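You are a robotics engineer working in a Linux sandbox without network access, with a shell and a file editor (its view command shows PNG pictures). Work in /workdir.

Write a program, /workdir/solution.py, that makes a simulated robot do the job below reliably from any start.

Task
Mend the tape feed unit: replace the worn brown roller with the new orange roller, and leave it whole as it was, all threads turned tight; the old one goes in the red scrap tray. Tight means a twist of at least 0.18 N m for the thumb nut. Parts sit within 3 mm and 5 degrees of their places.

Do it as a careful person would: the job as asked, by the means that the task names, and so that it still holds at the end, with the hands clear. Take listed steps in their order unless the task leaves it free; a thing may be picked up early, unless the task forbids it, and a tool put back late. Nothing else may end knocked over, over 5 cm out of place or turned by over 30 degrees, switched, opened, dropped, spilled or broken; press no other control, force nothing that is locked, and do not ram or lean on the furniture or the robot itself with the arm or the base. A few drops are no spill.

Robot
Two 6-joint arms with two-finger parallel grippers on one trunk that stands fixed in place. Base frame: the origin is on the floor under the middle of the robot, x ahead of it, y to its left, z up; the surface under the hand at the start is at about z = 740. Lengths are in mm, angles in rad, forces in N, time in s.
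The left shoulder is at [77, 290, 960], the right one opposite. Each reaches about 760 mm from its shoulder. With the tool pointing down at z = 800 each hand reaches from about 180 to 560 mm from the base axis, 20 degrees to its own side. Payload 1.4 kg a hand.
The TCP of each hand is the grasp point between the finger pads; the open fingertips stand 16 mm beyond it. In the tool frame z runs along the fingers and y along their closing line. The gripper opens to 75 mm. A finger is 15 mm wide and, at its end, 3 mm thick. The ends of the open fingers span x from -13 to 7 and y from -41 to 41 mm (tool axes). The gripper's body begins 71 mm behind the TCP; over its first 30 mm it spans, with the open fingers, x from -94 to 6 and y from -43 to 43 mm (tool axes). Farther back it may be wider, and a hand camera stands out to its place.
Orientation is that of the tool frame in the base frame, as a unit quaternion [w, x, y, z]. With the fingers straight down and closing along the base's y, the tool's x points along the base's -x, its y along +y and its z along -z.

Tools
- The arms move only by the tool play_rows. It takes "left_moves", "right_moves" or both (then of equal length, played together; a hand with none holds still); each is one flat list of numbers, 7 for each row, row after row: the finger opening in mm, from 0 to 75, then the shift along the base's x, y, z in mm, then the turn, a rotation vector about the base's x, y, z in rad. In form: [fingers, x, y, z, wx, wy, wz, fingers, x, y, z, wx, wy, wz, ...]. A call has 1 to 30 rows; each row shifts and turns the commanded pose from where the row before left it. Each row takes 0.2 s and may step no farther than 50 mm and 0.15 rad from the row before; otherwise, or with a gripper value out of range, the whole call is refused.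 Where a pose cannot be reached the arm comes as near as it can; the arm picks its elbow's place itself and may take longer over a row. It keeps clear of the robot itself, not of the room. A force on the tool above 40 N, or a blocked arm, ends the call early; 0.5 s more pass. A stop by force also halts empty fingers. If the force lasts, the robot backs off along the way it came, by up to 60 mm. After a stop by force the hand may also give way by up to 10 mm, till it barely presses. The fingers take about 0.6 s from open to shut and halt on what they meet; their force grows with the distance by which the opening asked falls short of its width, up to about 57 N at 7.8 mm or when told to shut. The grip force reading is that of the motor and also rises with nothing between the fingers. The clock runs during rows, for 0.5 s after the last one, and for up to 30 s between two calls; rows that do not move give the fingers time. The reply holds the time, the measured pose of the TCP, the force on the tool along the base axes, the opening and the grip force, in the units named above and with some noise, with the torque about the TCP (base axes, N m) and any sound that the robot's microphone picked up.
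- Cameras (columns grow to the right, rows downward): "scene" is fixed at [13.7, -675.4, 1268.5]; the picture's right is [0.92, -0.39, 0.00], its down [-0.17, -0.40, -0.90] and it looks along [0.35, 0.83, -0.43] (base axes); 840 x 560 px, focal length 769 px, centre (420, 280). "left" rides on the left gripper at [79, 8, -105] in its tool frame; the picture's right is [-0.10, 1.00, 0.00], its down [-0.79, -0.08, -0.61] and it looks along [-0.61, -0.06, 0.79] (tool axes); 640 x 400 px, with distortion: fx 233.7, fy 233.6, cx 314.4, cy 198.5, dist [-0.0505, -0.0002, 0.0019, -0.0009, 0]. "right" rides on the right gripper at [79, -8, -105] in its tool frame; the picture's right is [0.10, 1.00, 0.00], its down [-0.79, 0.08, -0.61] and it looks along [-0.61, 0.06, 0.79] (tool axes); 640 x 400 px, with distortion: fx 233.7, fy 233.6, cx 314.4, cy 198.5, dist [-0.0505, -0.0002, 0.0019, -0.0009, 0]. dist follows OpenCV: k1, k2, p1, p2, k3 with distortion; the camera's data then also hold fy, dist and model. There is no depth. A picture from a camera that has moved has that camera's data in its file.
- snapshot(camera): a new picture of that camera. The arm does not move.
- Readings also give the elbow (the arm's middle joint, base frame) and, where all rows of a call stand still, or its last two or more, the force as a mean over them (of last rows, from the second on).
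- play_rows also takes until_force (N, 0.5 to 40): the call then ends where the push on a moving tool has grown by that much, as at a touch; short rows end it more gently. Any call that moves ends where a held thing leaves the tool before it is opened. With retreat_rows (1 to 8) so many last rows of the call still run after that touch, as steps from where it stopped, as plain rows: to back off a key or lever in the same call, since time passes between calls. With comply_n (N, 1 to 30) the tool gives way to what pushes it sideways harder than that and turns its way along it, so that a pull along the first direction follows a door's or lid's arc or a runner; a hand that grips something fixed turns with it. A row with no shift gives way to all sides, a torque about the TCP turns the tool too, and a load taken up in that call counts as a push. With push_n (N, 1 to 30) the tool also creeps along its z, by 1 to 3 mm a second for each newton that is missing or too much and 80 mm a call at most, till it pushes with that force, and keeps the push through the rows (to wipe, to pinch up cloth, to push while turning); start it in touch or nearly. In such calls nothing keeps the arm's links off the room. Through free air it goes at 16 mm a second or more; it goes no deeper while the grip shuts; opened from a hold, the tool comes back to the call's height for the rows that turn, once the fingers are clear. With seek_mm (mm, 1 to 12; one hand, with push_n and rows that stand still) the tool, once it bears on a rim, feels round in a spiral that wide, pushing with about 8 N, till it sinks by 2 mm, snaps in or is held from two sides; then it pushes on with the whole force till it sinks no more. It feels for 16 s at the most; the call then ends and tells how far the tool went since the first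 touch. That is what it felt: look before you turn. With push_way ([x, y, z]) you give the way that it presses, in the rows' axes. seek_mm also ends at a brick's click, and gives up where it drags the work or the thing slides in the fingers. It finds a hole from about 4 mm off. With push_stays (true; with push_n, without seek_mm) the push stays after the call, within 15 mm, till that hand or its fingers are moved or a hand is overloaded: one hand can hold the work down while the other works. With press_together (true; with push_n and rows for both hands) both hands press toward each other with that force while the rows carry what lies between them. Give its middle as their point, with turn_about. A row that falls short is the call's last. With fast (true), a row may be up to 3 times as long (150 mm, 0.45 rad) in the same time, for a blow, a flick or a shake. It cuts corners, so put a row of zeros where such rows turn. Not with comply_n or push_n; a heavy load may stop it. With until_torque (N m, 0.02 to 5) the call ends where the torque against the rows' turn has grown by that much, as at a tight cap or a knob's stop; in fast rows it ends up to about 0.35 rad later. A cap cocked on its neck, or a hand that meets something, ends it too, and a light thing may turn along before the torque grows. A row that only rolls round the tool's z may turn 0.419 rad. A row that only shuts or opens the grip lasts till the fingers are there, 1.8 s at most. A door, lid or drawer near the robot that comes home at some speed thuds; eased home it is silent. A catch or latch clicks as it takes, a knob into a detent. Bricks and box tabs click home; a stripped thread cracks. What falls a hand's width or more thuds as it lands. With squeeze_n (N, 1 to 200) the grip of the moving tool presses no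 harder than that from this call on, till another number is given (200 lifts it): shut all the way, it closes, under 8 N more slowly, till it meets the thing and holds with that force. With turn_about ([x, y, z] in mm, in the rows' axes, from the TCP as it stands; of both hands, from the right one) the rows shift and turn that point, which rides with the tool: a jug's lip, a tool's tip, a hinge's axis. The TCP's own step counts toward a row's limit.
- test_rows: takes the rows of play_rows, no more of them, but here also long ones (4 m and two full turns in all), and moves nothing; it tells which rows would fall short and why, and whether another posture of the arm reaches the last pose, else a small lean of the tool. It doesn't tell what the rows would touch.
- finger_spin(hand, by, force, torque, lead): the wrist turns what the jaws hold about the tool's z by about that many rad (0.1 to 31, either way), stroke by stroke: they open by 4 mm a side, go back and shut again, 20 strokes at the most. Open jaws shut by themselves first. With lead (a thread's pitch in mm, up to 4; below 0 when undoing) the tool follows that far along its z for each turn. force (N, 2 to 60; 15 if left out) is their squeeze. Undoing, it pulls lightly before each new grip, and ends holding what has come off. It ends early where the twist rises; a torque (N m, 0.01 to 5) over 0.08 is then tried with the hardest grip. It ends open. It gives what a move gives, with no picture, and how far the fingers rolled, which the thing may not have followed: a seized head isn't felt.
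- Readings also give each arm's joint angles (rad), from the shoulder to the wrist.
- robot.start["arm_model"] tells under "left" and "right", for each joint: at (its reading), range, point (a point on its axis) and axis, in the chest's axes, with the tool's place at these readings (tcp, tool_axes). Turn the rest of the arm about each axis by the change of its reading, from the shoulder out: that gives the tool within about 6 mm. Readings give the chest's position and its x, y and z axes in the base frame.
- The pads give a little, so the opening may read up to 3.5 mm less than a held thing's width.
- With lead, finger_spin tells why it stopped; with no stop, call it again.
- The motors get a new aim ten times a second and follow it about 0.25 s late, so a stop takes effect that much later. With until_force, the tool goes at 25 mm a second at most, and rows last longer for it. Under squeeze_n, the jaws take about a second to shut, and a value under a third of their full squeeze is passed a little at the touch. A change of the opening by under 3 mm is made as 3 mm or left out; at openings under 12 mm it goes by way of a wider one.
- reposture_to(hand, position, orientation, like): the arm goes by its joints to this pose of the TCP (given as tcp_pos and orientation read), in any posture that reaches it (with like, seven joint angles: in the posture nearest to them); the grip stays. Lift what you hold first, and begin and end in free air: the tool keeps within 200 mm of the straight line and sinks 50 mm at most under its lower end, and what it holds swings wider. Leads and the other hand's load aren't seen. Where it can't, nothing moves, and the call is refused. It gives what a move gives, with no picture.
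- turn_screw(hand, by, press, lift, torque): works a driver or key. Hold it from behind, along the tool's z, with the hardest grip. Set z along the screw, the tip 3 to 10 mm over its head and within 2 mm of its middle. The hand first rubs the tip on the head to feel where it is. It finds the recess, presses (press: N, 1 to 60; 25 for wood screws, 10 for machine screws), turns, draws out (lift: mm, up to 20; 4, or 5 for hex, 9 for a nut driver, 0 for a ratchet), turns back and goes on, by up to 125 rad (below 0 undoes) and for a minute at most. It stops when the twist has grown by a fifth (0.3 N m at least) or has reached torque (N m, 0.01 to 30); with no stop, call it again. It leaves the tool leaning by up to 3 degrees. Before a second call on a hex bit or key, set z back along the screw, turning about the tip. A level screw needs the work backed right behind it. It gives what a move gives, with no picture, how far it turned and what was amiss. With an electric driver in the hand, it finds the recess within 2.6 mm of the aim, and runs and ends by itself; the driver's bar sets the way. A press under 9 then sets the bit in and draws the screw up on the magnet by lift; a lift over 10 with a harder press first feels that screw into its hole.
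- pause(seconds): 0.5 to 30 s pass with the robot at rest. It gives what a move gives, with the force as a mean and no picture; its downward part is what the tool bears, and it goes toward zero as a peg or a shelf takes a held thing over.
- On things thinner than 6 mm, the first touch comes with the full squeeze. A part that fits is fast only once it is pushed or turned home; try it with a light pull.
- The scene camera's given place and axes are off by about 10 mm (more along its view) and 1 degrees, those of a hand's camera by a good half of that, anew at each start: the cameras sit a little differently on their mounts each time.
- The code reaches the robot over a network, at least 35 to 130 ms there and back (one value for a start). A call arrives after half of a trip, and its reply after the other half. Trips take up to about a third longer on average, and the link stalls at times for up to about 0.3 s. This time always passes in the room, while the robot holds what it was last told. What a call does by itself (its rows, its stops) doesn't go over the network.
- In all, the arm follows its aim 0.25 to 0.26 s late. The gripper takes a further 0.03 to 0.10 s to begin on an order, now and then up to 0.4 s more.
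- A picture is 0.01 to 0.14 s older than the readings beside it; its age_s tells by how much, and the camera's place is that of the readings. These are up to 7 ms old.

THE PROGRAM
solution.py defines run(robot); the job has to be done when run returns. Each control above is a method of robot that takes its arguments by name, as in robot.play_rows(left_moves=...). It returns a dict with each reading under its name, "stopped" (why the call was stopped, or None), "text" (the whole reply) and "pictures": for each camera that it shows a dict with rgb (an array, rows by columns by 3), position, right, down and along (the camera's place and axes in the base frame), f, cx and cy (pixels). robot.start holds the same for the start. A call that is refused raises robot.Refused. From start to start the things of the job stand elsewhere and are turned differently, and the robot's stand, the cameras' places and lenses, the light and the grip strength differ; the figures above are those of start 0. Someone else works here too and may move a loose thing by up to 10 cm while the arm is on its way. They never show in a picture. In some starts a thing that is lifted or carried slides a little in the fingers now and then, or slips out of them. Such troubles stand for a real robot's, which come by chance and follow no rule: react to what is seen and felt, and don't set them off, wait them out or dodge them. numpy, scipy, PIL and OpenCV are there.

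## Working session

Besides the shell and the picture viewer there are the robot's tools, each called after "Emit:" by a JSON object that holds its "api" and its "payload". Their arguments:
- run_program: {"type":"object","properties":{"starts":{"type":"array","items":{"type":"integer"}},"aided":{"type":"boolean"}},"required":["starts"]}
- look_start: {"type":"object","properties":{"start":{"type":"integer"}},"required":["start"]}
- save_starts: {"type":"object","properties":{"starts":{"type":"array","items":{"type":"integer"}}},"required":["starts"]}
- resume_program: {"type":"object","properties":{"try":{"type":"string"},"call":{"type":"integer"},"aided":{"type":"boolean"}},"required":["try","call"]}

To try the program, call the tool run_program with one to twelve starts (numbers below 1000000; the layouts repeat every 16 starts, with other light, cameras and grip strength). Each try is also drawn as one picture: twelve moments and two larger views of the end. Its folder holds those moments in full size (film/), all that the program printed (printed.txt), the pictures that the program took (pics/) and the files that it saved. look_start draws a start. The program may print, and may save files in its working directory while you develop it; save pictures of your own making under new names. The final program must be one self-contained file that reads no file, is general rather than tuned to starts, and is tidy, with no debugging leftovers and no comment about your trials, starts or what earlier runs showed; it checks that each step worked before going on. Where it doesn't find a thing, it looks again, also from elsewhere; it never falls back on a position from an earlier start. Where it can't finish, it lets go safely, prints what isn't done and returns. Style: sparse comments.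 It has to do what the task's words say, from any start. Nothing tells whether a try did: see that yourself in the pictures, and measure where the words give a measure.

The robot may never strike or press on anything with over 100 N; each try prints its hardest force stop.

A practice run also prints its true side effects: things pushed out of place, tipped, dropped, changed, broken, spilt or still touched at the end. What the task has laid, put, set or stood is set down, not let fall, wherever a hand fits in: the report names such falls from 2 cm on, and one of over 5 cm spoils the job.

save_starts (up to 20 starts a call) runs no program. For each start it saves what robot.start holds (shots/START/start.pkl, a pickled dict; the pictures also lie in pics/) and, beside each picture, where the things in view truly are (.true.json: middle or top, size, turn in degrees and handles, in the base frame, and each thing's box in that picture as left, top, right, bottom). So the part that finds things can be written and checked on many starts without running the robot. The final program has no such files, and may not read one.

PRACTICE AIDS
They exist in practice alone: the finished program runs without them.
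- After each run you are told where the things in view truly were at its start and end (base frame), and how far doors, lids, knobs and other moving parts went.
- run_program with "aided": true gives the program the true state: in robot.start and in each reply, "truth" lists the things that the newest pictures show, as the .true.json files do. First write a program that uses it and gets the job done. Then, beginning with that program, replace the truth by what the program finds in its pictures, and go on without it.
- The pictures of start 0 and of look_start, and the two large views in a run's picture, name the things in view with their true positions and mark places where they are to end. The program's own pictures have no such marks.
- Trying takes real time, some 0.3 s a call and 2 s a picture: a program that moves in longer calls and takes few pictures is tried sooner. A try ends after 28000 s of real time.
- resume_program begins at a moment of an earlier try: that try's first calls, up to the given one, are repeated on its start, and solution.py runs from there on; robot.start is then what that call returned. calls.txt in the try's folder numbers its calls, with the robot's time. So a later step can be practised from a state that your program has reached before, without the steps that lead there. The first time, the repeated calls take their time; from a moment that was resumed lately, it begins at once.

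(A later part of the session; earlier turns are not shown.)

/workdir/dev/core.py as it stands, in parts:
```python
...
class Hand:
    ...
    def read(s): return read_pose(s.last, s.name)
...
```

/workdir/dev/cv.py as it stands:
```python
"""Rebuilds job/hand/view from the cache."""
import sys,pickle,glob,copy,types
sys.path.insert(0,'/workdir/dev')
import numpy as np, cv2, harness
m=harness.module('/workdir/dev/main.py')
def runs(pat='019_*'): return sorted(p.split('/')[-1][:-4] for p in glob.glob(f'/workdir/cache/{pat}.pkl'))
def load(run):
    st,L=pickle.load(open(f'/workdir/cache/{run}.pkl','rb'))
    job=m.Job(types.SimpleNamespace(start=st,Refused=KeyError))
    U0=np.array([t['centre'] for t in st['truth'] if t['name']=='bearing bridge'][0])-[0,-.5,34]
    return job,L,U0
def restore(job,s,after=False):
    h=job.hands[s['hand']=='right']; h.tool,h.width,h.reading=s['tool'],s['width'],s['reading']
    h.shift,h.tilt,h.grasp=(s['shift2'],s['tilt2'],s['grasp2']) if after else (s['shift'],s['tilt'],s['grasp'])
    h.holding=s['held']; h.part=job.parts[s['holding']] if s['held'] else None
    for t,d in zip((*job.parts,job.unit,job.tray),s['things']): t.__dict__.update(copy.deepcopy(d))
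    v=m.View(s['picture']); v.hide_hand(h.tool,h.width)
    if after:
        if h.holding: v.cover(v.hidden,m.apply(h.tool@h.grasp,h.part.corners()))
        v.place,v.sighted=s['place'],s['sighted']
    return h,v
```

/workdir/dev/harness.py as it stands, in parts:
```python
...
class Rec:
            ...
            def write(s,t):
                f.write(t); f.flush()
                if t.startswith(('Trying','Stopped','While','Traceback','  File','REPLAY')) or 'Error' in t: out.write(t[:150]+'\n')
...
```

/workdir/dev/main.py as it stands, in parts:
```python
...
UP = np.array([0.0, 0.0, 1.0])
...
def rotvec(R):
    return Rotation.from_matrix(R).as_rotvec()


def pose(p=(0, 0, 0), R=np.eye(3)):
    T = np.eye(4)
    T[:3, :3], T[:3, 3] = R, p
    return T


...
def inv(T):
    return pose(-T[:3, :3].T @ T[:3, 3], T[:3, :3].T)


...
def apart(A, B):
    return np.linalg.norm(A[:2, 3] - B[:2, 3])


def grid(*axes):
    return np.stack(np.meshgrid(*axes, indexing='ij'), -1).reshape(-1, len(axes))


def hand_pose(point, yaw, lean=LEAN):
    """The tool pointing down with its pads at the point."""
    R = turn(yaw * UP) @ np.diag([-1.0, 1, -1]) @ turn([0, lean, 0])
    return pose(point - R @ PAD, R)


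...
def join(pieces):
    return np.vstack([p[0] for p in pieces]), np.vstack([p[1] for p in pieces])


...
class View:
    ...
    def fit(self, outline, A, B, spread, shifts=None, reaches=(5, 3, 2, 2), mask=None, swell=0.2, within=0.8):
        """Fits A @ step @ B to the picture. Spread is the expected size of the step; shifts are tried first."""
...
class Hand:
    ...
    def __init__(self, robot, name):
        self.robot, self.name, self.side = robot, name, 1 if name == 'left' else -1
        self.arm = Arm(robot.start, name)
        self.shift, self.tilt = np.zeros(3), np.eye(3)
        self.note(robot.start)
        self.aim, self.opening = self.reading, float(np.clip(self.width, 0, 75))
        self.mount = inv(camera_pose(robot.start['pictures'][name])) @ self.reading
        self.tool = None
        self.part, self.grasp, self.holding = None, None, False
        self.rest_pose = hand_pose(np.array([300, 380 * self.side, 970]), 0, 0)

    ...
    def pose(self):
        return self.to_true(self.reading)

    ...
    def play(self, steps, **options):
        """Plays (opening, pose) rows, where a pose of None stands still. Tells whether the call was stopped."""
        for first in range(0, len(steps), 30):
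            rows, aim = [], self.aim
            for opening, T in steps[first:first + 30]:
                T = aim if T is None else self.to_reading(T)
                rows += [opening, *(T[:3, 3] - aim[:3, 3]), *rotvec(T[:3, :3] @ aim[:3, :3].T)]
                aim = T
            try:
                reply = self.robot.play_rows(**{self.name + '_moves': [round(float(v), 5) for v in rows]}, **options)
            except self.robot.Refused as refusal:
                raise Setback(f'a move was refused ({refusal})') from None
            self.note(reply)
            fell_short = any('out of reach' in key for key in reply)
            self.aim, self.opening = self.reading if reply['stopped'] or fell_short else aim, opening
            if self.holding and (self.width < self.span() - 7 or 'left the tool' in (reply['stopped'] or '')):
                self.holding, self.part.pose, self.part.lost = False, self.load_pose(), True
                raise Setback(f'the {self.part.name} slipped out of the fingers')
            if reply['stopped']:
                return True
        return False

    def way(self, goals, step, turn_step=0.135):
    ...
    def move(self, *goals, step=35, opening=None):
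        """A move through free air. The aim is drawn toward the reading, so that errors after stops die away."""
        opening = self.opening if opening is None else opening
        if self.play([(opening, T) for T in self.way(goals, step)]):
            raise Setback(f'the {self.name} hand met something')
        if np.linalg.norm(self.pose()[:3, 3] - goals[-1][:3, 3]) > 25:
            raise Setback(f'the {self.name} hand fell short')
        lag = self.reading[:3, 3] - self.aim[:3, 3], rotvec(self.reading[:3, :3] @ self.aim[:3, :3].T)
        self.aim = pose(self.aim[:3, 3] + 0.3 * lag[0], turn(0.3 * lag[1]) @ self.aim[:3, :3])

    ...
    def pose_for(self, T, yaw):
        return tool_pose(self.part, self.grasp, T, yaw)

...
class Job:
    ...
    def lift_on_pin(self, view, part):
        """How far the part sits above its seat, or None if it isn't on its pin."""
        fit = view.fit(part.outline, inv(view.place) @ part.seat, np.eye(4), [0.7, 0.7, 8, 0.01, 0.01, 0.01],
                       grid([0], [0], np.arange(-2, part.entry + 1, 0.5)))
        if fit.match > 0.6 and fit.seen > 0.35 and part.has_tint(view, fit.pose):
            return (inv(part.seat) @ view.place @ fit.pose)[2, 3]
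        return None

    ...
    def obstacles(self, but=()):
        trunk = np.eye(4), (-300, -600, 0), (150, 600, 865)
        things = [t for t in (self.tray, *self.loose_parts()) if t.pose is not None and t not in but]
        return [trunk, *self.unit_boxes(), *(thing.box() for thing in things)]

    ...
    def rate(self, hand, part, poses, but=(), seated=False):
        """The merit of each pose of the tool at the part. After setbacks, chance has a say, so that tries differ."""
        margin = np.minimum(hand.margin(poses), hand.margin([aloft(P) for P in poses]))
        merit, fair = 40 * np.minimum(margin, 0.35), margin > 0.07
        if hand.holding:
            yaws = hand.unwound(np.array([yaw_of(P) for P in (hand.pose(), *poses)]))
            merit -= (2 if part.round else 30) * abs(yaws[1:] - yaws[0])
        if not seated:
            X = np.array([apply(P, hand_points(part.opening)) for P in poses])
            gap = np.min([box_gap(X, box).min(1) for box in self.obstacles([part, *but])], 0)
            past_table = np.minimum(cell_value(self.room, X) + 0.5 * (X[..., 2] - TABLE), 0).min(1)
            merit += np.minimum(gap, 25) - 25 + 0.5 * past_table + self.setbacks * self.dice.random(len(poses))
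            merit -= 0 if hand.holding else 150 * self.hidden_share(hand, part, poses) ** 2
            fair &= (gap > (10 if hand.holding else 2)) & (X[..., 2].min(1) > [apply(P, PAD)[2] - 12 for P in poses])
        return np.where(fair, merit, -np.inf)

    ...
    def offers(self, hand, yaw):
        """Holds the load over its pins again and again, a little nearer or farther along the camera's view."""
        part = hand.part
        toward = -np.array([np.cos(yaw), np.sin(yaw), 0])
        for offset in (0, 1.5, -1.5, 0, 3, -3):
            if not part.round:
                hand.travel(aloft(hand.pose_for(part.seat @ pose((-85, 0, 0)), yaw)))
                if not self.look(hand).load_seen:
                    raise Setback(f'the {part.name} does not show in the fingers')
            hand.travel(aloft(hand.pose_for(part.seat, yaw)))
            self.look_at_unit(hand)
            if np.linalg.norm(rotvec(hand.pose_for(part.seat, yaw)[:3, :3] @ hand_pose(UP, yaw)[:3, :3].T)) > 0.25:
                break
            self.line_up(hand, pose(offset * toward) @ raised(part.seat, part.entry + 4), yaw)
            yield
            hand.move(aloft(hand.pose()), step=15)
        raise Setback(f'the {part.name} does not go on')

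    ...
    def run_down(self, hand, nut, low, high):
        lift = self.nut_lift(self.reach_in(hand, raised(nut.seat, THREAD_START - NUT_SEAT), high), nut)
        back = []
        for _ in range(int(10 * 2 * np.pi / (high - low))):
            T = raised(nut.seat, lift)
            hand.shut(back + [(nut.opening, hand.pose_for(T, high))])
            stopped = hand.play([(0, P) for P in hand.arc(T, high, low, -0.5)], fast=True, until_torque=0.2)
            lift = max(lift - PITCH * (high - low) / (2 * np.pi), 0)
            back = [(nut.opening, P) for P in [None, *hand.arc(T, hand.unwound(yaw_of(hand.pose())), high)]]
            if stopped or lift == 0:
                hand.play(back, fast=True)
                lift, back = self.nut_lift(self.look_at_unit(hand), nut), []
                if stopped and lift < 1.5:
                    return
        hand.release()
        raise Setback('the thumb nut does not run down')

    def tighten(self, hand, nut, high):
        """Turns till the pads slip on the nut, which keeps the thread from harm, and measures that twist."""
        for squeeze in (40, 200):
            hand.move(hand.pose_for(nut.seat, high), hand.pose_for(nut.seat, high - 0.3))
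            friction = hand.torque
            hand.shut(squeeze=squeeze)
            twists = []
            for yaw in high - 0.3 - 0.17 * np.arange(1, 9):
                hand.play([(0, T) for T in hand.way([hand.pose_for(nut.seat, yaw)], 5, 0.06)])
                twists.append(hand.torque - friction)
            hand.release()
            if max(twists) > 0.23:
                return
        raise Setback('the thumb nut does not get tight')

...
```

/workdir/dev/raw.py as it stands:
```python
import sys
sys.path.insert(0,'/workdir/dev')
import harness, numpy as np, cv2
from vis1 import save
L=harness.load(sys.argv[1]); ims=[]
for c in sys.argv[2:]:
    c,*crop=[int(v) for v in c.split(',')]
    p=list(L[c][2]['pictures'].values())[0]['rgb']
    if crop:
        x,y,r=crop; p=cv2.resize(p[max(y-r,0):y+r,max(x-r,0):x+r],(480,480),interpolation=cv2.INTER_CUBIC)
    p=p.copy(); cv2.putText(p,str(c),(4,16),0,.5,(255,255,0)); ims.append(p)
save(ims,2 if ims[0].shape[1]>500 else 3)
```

```bash
cd /workdir && python3 - <<'E'
s=open('dev/main.py').read()
def rep(a,b,n=1):
    global s
    assert s.count(a)==n,(s.count(a),a)
    s=s.replace(a,b)
rep("if stopped and lift < 1.5:","if stopped and lift < 3.2:")
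rep("            if max(twists) > 0.23:","            if sorted(twists)[-3] > 0.22:")
rep("(150, 600, 865)","(162, 600, 865)")
rep('''def grid(*axes):''','''def angle(A, B):
    return np.linalg.norm(rotvec(A[:3, :3] @ B[:3, :3].T))


def grid(*axes):''')
rep("""            if np.linalg.norm(rotvec(hand.pose_for(part.seat, yaw)[:3, :3] @ hand_pose(UP, yaw)[:3, :3].T)) > 0.25:
""","""            if angle(hand.pose_for(part.seat, yaw), hand_pose(UP, yaw)) > 0.25:
""")
rep("""        self.tool = None
""","""        self.tool, self.short, self.barred = None, False, []
""")
rep("""            fell_short = any('out of reach' in key for key in reply)
            self.aim, self.opening = self.reading if reply['stopped'] or fell_short else aim, opening
""","""            self.short = any('out of reach' in key for key in reply)
            self.aim, self.opening = self.reading if reply['stopped'] or self.short else aim, opening
""")
rep("""            if reply['stopped']:
                return True
        return False
""","""            if reply['stopped'] or self.short:
                return bool(reply['stopped'])
        return False
""")
rep("""        if np.linalg.norm(self.pose()[:3, 3] - goals[-1][:3, 3]) > 25:
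""","""        miss = np.linalg.norm(self.pose()[:3, 3] - goals[-1][:3, 3])
        if miss > 25 or self.short and (miss > 6 or angle(self.pose(), goals[-1]) > 0.1):
            self.barred.append(goals[-1])
""")
rep("""            fair &= (gap""","""            fair &= [all(apart(P, T) > 40 or angle(P, T) > 0.35 for T in hand.barred) for P in poses]
            fair &= (gap""")
open('dev/main.py','w').write(s)
E
for s in 38 33 32; do echo == $s; f=runs/020_start$s/details.txt; n=$(grep -n 'Trying' $f | head -1 | cut -d: -f1); sed -n $((n-3)),$((n+18))p $f | grep -v 'sink<' | cut -c1-150; done
```

```text
== 38
Trying again: the bridge slipped out of the fingers.
#191 284.0 r release<recover pad [408.6 -27.7 831.1] yaw 90 F [-0.5 -0.2 -0.2] tq 0.01 g 40.7  
#192 285.2 r move<recover pad [409.  -27.1 862.7] yaw 90 F [ 4.7  1.9 -0.7] tq 0.0 g 40.7  
#193 look find<recover unit 1.00(0.99)/0.48 sighted True shift [ 1.5 -0.3 -3.6] [-0.9  3.4  1. ]
     lift 0.19 brid 0.87(0.83)/1.00 err [0.  0.5 0.2] tilt 0/0
     spot bridge True  [ 0.   0.  30.2] err [0.  0.5 0.2] tilt 0/0
Done: put the bridge back.
#194 288.6 r move<travel pad [307.  -72.7 864.7] yaw 0 F [3.6 2.5 0.1] tq 0.03 g 40.7  
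#195 look find<close_in<pick unit 0.88(0.84)/0.78 sighted True shift [ 1.5 -1.  -2.6] [-0.9  3.9  1.1]
     spot thumb nut True nut 0.98(0.96)/1.00 [-101.8  -45.9  -40.2] err [ 0.2  0.6 -0.2] tilt 0/0
#196 290.0 r move<travel pad [305.3 -74.3 782.7] yaw -0 F [-0.4 -0.9  2.4] tq 0.02 g 40.7  
#197 look close_in<pick<fetch unit 0.77(0.74)/0.41 unit 0.79(0.77)/0.43 sighted True shift [ 3.6 -3.5 -1.7] [-0.8  4.3  1.7]
     spot thumb nut True nut 0.97(0.95)/1.00 [-100.8  -48.1  -40.2] err [ 1.2 -1.6 -0.2] tilt 0/0
#198 291.4 r move<close_in pad [305.8 -76.  762.2] yaw 0 F [0.7 0.1 2.9] tq 0.03 g 40.7  
#199 292.6 r move<close_in pad [308.6 -75.1 753.9] yaw -0 F [-2.8 -2.8  2.5] tq 0.07 g 40.7  
#200 294.0 r shut<pick pad [309.1 -75.7 753.6] yaw -0 F [ 0.  -0.2  0. ] tq -0.03 g 24.9  
#201 295.8 r move<pick pad [308.3 -76.5 862.4] yaw -0 F [ 0.7  0.8 -2.8] tq 0.02 g 24.9  
#202 300.4 r move<travel pad [409.9 -89.9 864.7] yaw 139 F [-2.8 -1.8 -1.2] tq -0.04 g 24.9  
#203 look look_at_unit<offers<screw_on nut 0.95(0.94)/0.62 unit 0.42(0.22)/0.95 unit 0.97(0.96)/0.94 sighted True shift [-0.5  1.4 -0.8] [0.2 3.  0.6]
== 33
#191 286.8 l move<close_in pad [265.1   9.9 750.8] yaw -89 F [-0.6 -0.4  4.5] tq 0.01 g 40.9  
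#192 288.5 l shut<pick pad [266.2   9.7 750.6] yaw -89 F [ 2.8 -2.1  4.7] tq -0.02 g 25.8  
#193 290.3 l move<pick pad [267.1  12.  827.6] yaw -89 F [ 0.5  0.5 -1.1] tq 0.04 g 0.0 stopped in row 5 (left hand): the held thing left the tool; th
Trying again: the bridge slipped out of the fingers.
#194 291.4 l release<recover pad [266.9  11.8 827.5] yaw -89 F [0.9 0.4 0.2] tq 0.03 g 40.9  
#195 292.6 l move<recover pad [267.3  11.1 863.7] yaw -89 F [-0.8  1.2 -2.4] tq -0.01 g 40.9  
#196 look find<recover  sighted False shift [-6.2  6.   1.3] [-0.2  0.9  1.5]
     spot bridge True brid 1.00(0.96)/0.92 [-192.7   -1.7  -36.9] err [ 0.3 -0.2  3.1] tilt 0/0
#197 294.2 l move<travel pad [267.9   9.9 865.9] yaw -96 F [ 1.8 -3.   0. ] tq 0.05 g 40.9  
#198 look find<close_in<pick  sighted False shift [-6.2  6.   1.3] [-0.2  0.9  1.5]
     spot bridge True brid 1.00(0.96)/0.91 [-192.3   -1.6  -37.8] err [ 0.7 -0.1  2.2] tilt 0/0
#199 295.4 l move<travel pad [267.8  11.9 777.2] yaw -96 F [-1.2  0.5  2.6] tq 0.03 g 40.9  
#200 look close_in<pick<fetch  sighted False shift [-6.2  6.   1.3] [-0.2  0.9  1.5]
     spot bridge True brid 1.00(0.96)/1.00 [-193.4   -1.8  -37.1] err [-0.4 -0.3  2.9] tilt 0/0
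#201 296.6 l move<close_in pad [266.6  12.1 758.7] yaw -96 F [-1.8  2.2  0.9] tq 0.04 g 40.9  
#202 297.8 l move<close_in pad [267.6  11.9 750.8] yaw -96 F [-1.7  0.4  3.5] tq 0.03 g 40.9  
#203 299.6 l shut<pick pad [268.3  10.9 750.8] yaw -96 F [-2.7  2.4  2.7] tq 0.0 g 25.8  
#204 301.4 l move<pick pad [270.   11.8 861.6] yaw -97 F [-0.2 -0.8 -3.6] tq 0.06 g 25.8  
#205 302.9 l move<travel pad [379.   13.8 863.5] yaw -90 F [-5.2  4.2 -1.1] tq 0.03 g 25.8  
#206 look offers<put_on brid 0.98(0.94)/0.83 unit 1.00(0.99)/0.53 sighted True shift [-6.3  7.5 -2. ] [-0.6  0.8  1.6] grasp [ 2.1 -0.   1.1] [ 47.2  
#207 304.4 l move<travel pad [460.6  11.  864.8] yaw -90 F [-7.6  5.1 -2.7] tq 0.03 g 25.8  
#208 look look_at_unit<offers<put_on brid 0.76(0.72)/0.85 brid 0.76(0.72)/0.85 unit 1.00(1.00)/0.51 sighted True shift [-5.8  6.5 -0.8] [-0.4  1.   1.
== 32
#85 174.9 l pull<comes_free pad [361.5  31.5 859.1] yaw 70 F [ 0.6 -0.8 -2.2] tq -0.03 g 24.6  
#86 175.7 l move<unscrew pad [359.8  31.3 866.4] yaw 69 F [ 0.2  1.1 -2.5] tq 0.01 g 24.6  
#87 177.7 l move<travel pad [300.2 102.9 866.3] yaw 60 F [-0.6 -1.  -0.2] tq 0.01 g 0.0 stopped in row 4 (left hand): the held thing left the tool; th
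Trying again: the thumb nut slipped out of the fingers.
#88 178.6 l release<recover pad [300.1 102.8 866.3] yaw 60 F [ 0.6 -0.3 -0.9] tq -0.02 g 39.9  
#89 179.3 l move<recover pad [300.1 102.8 866.3] yaw 60 F [-0.3 -0.1  0.4] tq 0.0 g 39.9  
#90 look find<recover unit 1.00(0.99)/0.42 sighted True shift [-5.9  6.2 -0.2] [-0.6  0.1  1.4]
     lift None nut 0.00(0.00)/0.00 
     spot thumb nut True [26] nut 0.88(0.86)/0.90 nut 0.87(0.86)/0.89 nut 0.80(0.74)/0.88 [-79.9  93.2 -40.2] err [ 0.1 -0.3 -0.2] tilt 0/180
Done: take the second thumb nut off.
#91 184.8 l move<travel pad [366.  -30.2 866.1] yaw -90 F [ 4.7 -4.8  0.7] tq 0.0 g 39.9  
#92 look look_at_unit<reach_in<pick unit 1.00(0.98)/0.42 sighted True shift [-4.8  7.7 -0.9] [0.1 0.3 1.4]
#93 185.6 l move<reach_in pad [367.8 -29.8 838.5] yaw -90 F [-2.3  3.1  1.7] tq 0.05 g 39.9  
#94 look look_at_unit<reach_in<pick unit 1.00(0.99)/0.41 sighted True shift [-4.   8.5 -0.7] [0.2 0.4 1.4]
#95 186.8 l move<reach_in pad [364.2 -29.4 818.2] yaw -90 F [-2.6  4.1  2. ] tq -0.01 g 39.9  
#96 188.6 l shut<pick pad [362.8 -29.6 816.6] yaw -90 F [-3.8  4.5  0.1] tq -0.02 g 25.8  
#97 190.2 l pull<pick pad [363.  -30.7 837.6] yaw -90 F [ 1.2 -0.6 -3.3] tq 0.01 g 25.8  
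#98 191.1 l move<pick pad [361.2 -31.2 860.5] yaw -90 F [ 1.2  0.  -3.5] tq -0.03 g 25.8  
#99 193.6 l move<travel pad [345.1 196.7 862.5] yaw -90 F [ 5.4 -1.7 -0.2] tq 0.07 g 25.8  
#100 look park<shift<take_off brid 0.43(0.39)/0.84 brid 0.54(0.50)/0.85 sighted False shift [-4.   8.5 -0.7] [0.2 0.4 1.4] grasp [0. 0. 0.] [0. 0. 0.]
#101 196.1 l move<set_down pad [302.9 193.3 756.3] yaw -90 F [ 0.3 -0.5  1.6] tq -0.01 g 25.8  
```

```bash
cd /workdir && f=runs/020_start38/details.txt; n=$(grep -n 'Trying' $f | head -1 | cut -d: -f1); sed -n $((n-9)),$((n-1))p $f | cut -c1-250; echo == 32; f=runs/020_start32/details.txt; n=$(grep -n 'Done: screw the first' $f | head -1 | cut -d: -f1); sed -n $((n+1)),$((n+62))p $f | grep -v 'sink<\|move<close_in\|move<set_down\|move<pick' | sed 's/sighted.*\] grasp/grasp/; s/ shift \[.*//; s/ F \[.*g / g /' | cut -c1-170; python3 dev/raw.py 020_start32 100 90,320,150,60
```

```text
#182 275.6 r move<travel pad [408.7 -29.1 864. ] yaw 90 F [-6.1 -5.  -0.9] tq -0.06 g 25.6  
#183 look look_at_unit<offers<put_on brid 0.79(0.73)/0.84 brid 0.79(0.73)/0.84 unit 1.00(1.00)/0.42 sighted True shift [-0.4  1.  -2.9] [-1.1  3.   1.1] grasp [ 0.8 -0.   6.7] [ -46.2   -0.  -173.9] load [-0.1  1.2 71.1] 179.6 err [-0.2  0.6  1.1] ti
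#184 277.5 r move<line_up pad [406.9 -28.6 845. ] yaw 90 F [-0.5  0.2  1.6] tq -0.07 g 25.6  
#185 look look_at_unit<line_up<offers brid 0.88(0.84)/0.84 unit 0.99(0.98)/0.47 sighted True shift [-1.2  1.4 -2.7] [-1.1  2.9  1.1] grasp [ 0.9 -0.1  6.6] [ -46.2   -0.  -173.9] load [-1.7  0.4 52.7] -180.0 err [-0.7 -0.1  0.7] tilt 0/1
#186 279.2 r move<line_up pad [409.1 -28.9 843.5] yaw 90 F [-3.6 -1.8  0.6] tq -0.04 g 25.6  
#187 look look_at_unit<line_up<offers brid 0.88(0.83)/0.84 unit 0.98(0.97)/0.47 sighted True shift [-1.1  1.5 -2.6] [-1.   2.9  1.1] grasp [ 0.8 -0.   6.7] [ -46.1    0.  -173.9] load [ 0.3 -0.  50.3] -180.0 err [-0.7  0.5  0.3] tilt 0/1
#188 280.1 r sink<put_on pad [409.7 -27.9 840.3] yaw 90 F [0.  0.3 1.4] tq -0.01 g 25.6  
#189 280.9 r sink<put_on pad [408.1 -28.4 835.3] yaw 90 F [0.2 0.  1.2] tq 0.01 g 25.6  
#190 282.5 r sink<put_on pad [408.6 -27.7 831.2] yaw 90 F [-0.5 -0.3  0.1] tq 0.02 g 0.2 stopped in row 1 (right hand): the held thing left the tool; the commanded pose is now the measured one 
== 32
#273 419.2 r move<travel pad [ 299.4 -377.2  969.1] yaw 0 g 39.6  
#274 423.1 l move<travel pad [280.8  63.8 864.6] yaw -105 g 40.8  
#275 look find<close_in<pick unit 0.89(0.81)/0.84 sighted True
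     spot thumb nut True [26] nut 1.00(0.95)/1.00 nut 0.88(0.85)/1.00 nut 0.87(0.82)/1.00 [-80.8  93.1 -24.9] err [-0.8 -0.4 -0.9] tilt 180/180
#276 426.5 l move<travel pad [281.5  61.1 865.1] yaw -61 g 40.8  
#277 look find<close_in<pick unit 0.71(0.60)/1.00 unit 0.72(0.67)/1.00 sighted True
     spot thumb nut False [130] nut 1.00(0.99)/0.37 nut 1.00(0.99)/0.37 nut 1.00(0.99)/0.35  
#278 432.1 l move<travel pad [282.7  61.1 921.1] yaw -1 g 40.8  
#279 look find<close_in<pick unit 0.96(0.89)/1.00 sighted True
     lift None nut 0.00(0.00)/0.00 
     spot thumb nut True [26] nut 1.00(0.98)/1.00 nut 0.95(0.94)/1.00 nut 0.89(0.84)/1.00 [-81.3  93.9 -40.6] err [-1.3  0.4 -0.6] tilt 0/180
#280 436.3 l move<travel pad [283.8  61.7 867.6] yaw -104 g 40.8  
#281 look find<close_in<pick unit 0.90(0.80)/0.81 sighted True
     spot thumb nut True [26] nut 1.00(0.96)/1.00 nut 0.84(0.82)/1.00 nut 0.85(0.81)/1.00 [-80.7  93.  -25. ] err [-0.7 -0.5 -1. ] tilt 180/180
#282 440.0 l move<travel pad [282.2  61.5 864.6] yaw -61 g 40.8  
#283 look find<close_in<pick unit 0.72(0.62)/1.00 unit 0.72(0.68)/1.00 sighted True
     spot thumb nut False [104] nut 1.00(0.99)/0.41 nut 1.00(0.99)/0.41 nut 1.00(0.98)/0.38  
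#284 445.1 l move<travel pad [283.6  61.7 920.2] yaw -0 g 40.8  
#285 look find<close_in<pick unit 0.97(0.90)/1.00 sighted True
     lift None nut 0.00(0.00)/0.00 
     spot thumb nut True [26] nut 1.00(0.96)/1.00 nut 0.93(0.88)/1.00 nut 0.86(0.82)/1.00 [-79.2  93.8 -24.7] err [ 0.8  0.3 -0.7] tilt 180/180
#286 449.3 l move<travel pad [284.6  62.1 776.6] yaw -59 g 40.8  
#287 look close_in<pick<shift unit 0.61(0.52)/0.80 unit 0.60(0.55)/0.80 sighted False
     spot thumb nut True [26] nut 0.96(0.95)/1.00 nut 0.52(0.51)/1.00 nut 0.41(0.39)/1.00 [-75.8  85.7 -27.6] err [ 4.2 -7.8 -3.6] tilt 180/180
#290 454.2 l shut<pick pad [287.1  53.1 750. ] yaw -60 g 24.3  
#292 461.9 l move<travel pad [260.7  47.1 863. ] yaw 60 g 24.3  
#293 look park<shift<fetch nut 0.85(0.80)/0.61 nut 0.85(0.80)/0.61 unit 1.00(0.98)/0.70 grasp [ -3.4  -0.  -21.2] [  36.1 -149.7  -19.1] load [-97.5  84.4  88.2] 85.7 err
#301 470.2 l release<set_down pad [255.7  47.  748.8] yaw 60 g 40.2  
#303 look find<park<shift unit 0.99(0.98)/0.59 sighted True
     spot thumb nut False [27] nut 0.85(0.80)/1.00 nut 0.85(0.79)/1.00 nut 0.84(0.78)/1.00  
#304 475.8 l move<travel pad [261.2  48.9 920.9] yaw 0 g 40.5  
#305 look find<park<shift unit 0.96(0.92)/1.00 sighted True
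     lift None nut 0.00(0.00)/0.00 
     spot thumb nut True nut 1.00(0.98)/1.00 [-90.4  93.4 -40.9] err [ 0.6  0.9 -0.9] tilt 0/0
#306 479.6 l move<travel pad [274.4  61.3 866. ] yaw -105 g 40.5  
#307 look find<close_in<pick unit 0.93(0.85)/0.89 sighted True
     spot thumb nut True nut 1.00(0.97)/1.00 [-92.   92.4 -40.7] err [-1.  -0.1 -0.7] tilt 0/0
#308 480.9 l move<travel pad [271.8  60.9 781. ] yaw -105 g 40.5  
#309 look close_in<pick<fetch unit 0.78(0.70)/0.62 unit 0.80(0.76)/0.61 sighted True
     spot thumb nut True nut 0.99(0.96)/1.00 [-92.6  92.1 -41.2] err [-1.6 -0.4 -1.2] tilt 0/0
#312 485.5 l shut<pick pad [270.   60.2 752.4] yaw -105 g 25.2  
#314 492.7 l move<travel pad [363.6  29.5 865.3] yaw 70 g 25.2  
#315 look look_at_unit<offers<screw_on nut 1.00(0.99)/0.62 unit 1.00(0.85)/0.46 grasp [-2.8  0.1  0.6] [ 48.2   0.5 168.1] load [ 4.7 62.3 73.8] 163.5 err [ 0.9 -0.6  0.8
#316 495.0 l move<line_up pad [361.1  26.1 844.3] yaw 70 g 25.2  
#317 look look_at_unit<line_up<offers nut 1.00(1.00)/0.64 unit 1.00(0.99)/0.48 grasp [-3.   0.1  1. ] [ 48.5   0.7 168.1] load [ 1.2 63.2 50.8] 165.2 err [ 0.3 -0.2  0.8]
#318 496.4 l move<line_up pad [360.3  26.7 843.8] yaw 70 g 25.2  
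#319 look look_at_unit<line_up<offers nut 0.98(0.98)/0.64 unit 1.00(1.00)/0.52 grasp [-3.2  0.1  1.2] [ 48.2   0.9 168.1] load [-0.4 61.9 51. ] 165.0 err [ 0.6  0.4 -0. ]
```

View /workdir/view/a.png

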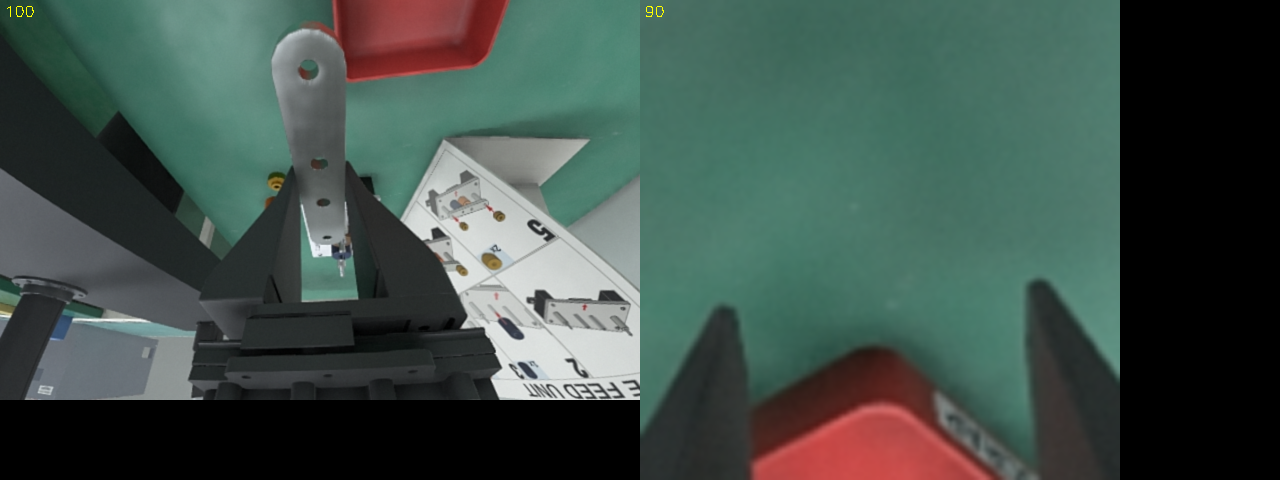

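```bash
cd /workdir/dev && cat > t27.py <<'E'
from cv import *
for run in runs():
    job,L,U0=load(run); out={0:[],1:[],2:[]}
    for s in L:
        h,v=restore(job,s,True)
        if not v.sighted or h.holding or 'reach_in' not in s['by']: continue
        for i in out:
            p=job.parts[i]
            if p.mounted and m.apart(h.pose(),p.seat)<(25 if i else 90) and not (i==0 and job.bridge.mounted):
                f=v.fit(p.outline,m.inv(v.place)@p.seat,np.eye(4),[.7,.7,8,.01,.01,.01],m.grid([0],[0],np.arange(-2,p.entry+1,.5)))
                l=job.lift_on_pin(v,p); out[i].append(f"{f.match:.2f}/{f.seen:.2f}:{l and round(l,1)}")
    print(run[9:],*[f'{k}: '+' '.join(o[:4]) for k,o in out.items()])
E
python3 t27.py
```

```text
10 0:  1: 0.00/0.00:None 0.00/0.00:None 0.72/1.00:0.2 0.70/1.00:0.2 2: 0.66/1.00:-0.7 0.59/1.00:None
11 0:  1: 0.00/0.00:None 0.00/0.00:None 0.66/1.00:1.1 0.48/1.00:None 2: 0.66/1.00:-0.2 0.68/1.00:-0.3
13 0:  1: 0.00/0.00:None 0.00/0.00:None 0.61/1.00:-0.4 0.44/1.00:None 2: 0.75/1.00:-0.3 0.70/1.00:-0.2
14 0:  1: 0.00/0.00:None 0.00/0.00:None 0.56/1.00:None 0.25/1.00:None 2: 0.78/1.00:-0.0 0.74/1.00:-0.2
2 0:  1: 0.00/0.00:None 0.00/0.00:None 0.78/1.00:0.4 0.66/1.00:1.7 2: 0.65/1.00:-0.3 0.61/1.00:-0.2
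3 0:  1: 0.00/0.00:None 0.00/0.00:None 0.77/1.00:0.5 0.67/1.00:1.0 2: 0.84/1.00:0.3 0.77/1.00:-0.0
4 0:  1: 0.00/0.00:None 0.00/0.00:None 0.74/1.00:0.4 0.68/1.00:0.5 2: 0.68/0.94:0.2 0.61/1.00:-0.4
5 0:  1: 0.00/0.00:None 0.00/0.00:None 0.65/1.00:0.6 0.30/1.00:None 2: 0.67/0.90:-0.4 0.64/1.00:-0.3
6 0:  1: 0.00/0.00:None 0.00/0.00:None 0.80/1.00:0.4 0.70/1.00:1.6 2: 0.73/1.00:-0.3 0.70/1.00:-0.1
7 0:  1:  2: 
8 0:  1: 0.00/0.00:None 0.00/0.00:None 0.74/1.00:1.1 0.29/1.00:None 2: 0.73/1.00:-0.5 0.66/1.00:-0.5
9 0:  1: 0.00/0.00:None 0.00/0.00:None 0.71/1.00:0.1 0.68/1.00:0.4 2: 0.75/1.00:-0.3 0.69/1.00:-0.0
```

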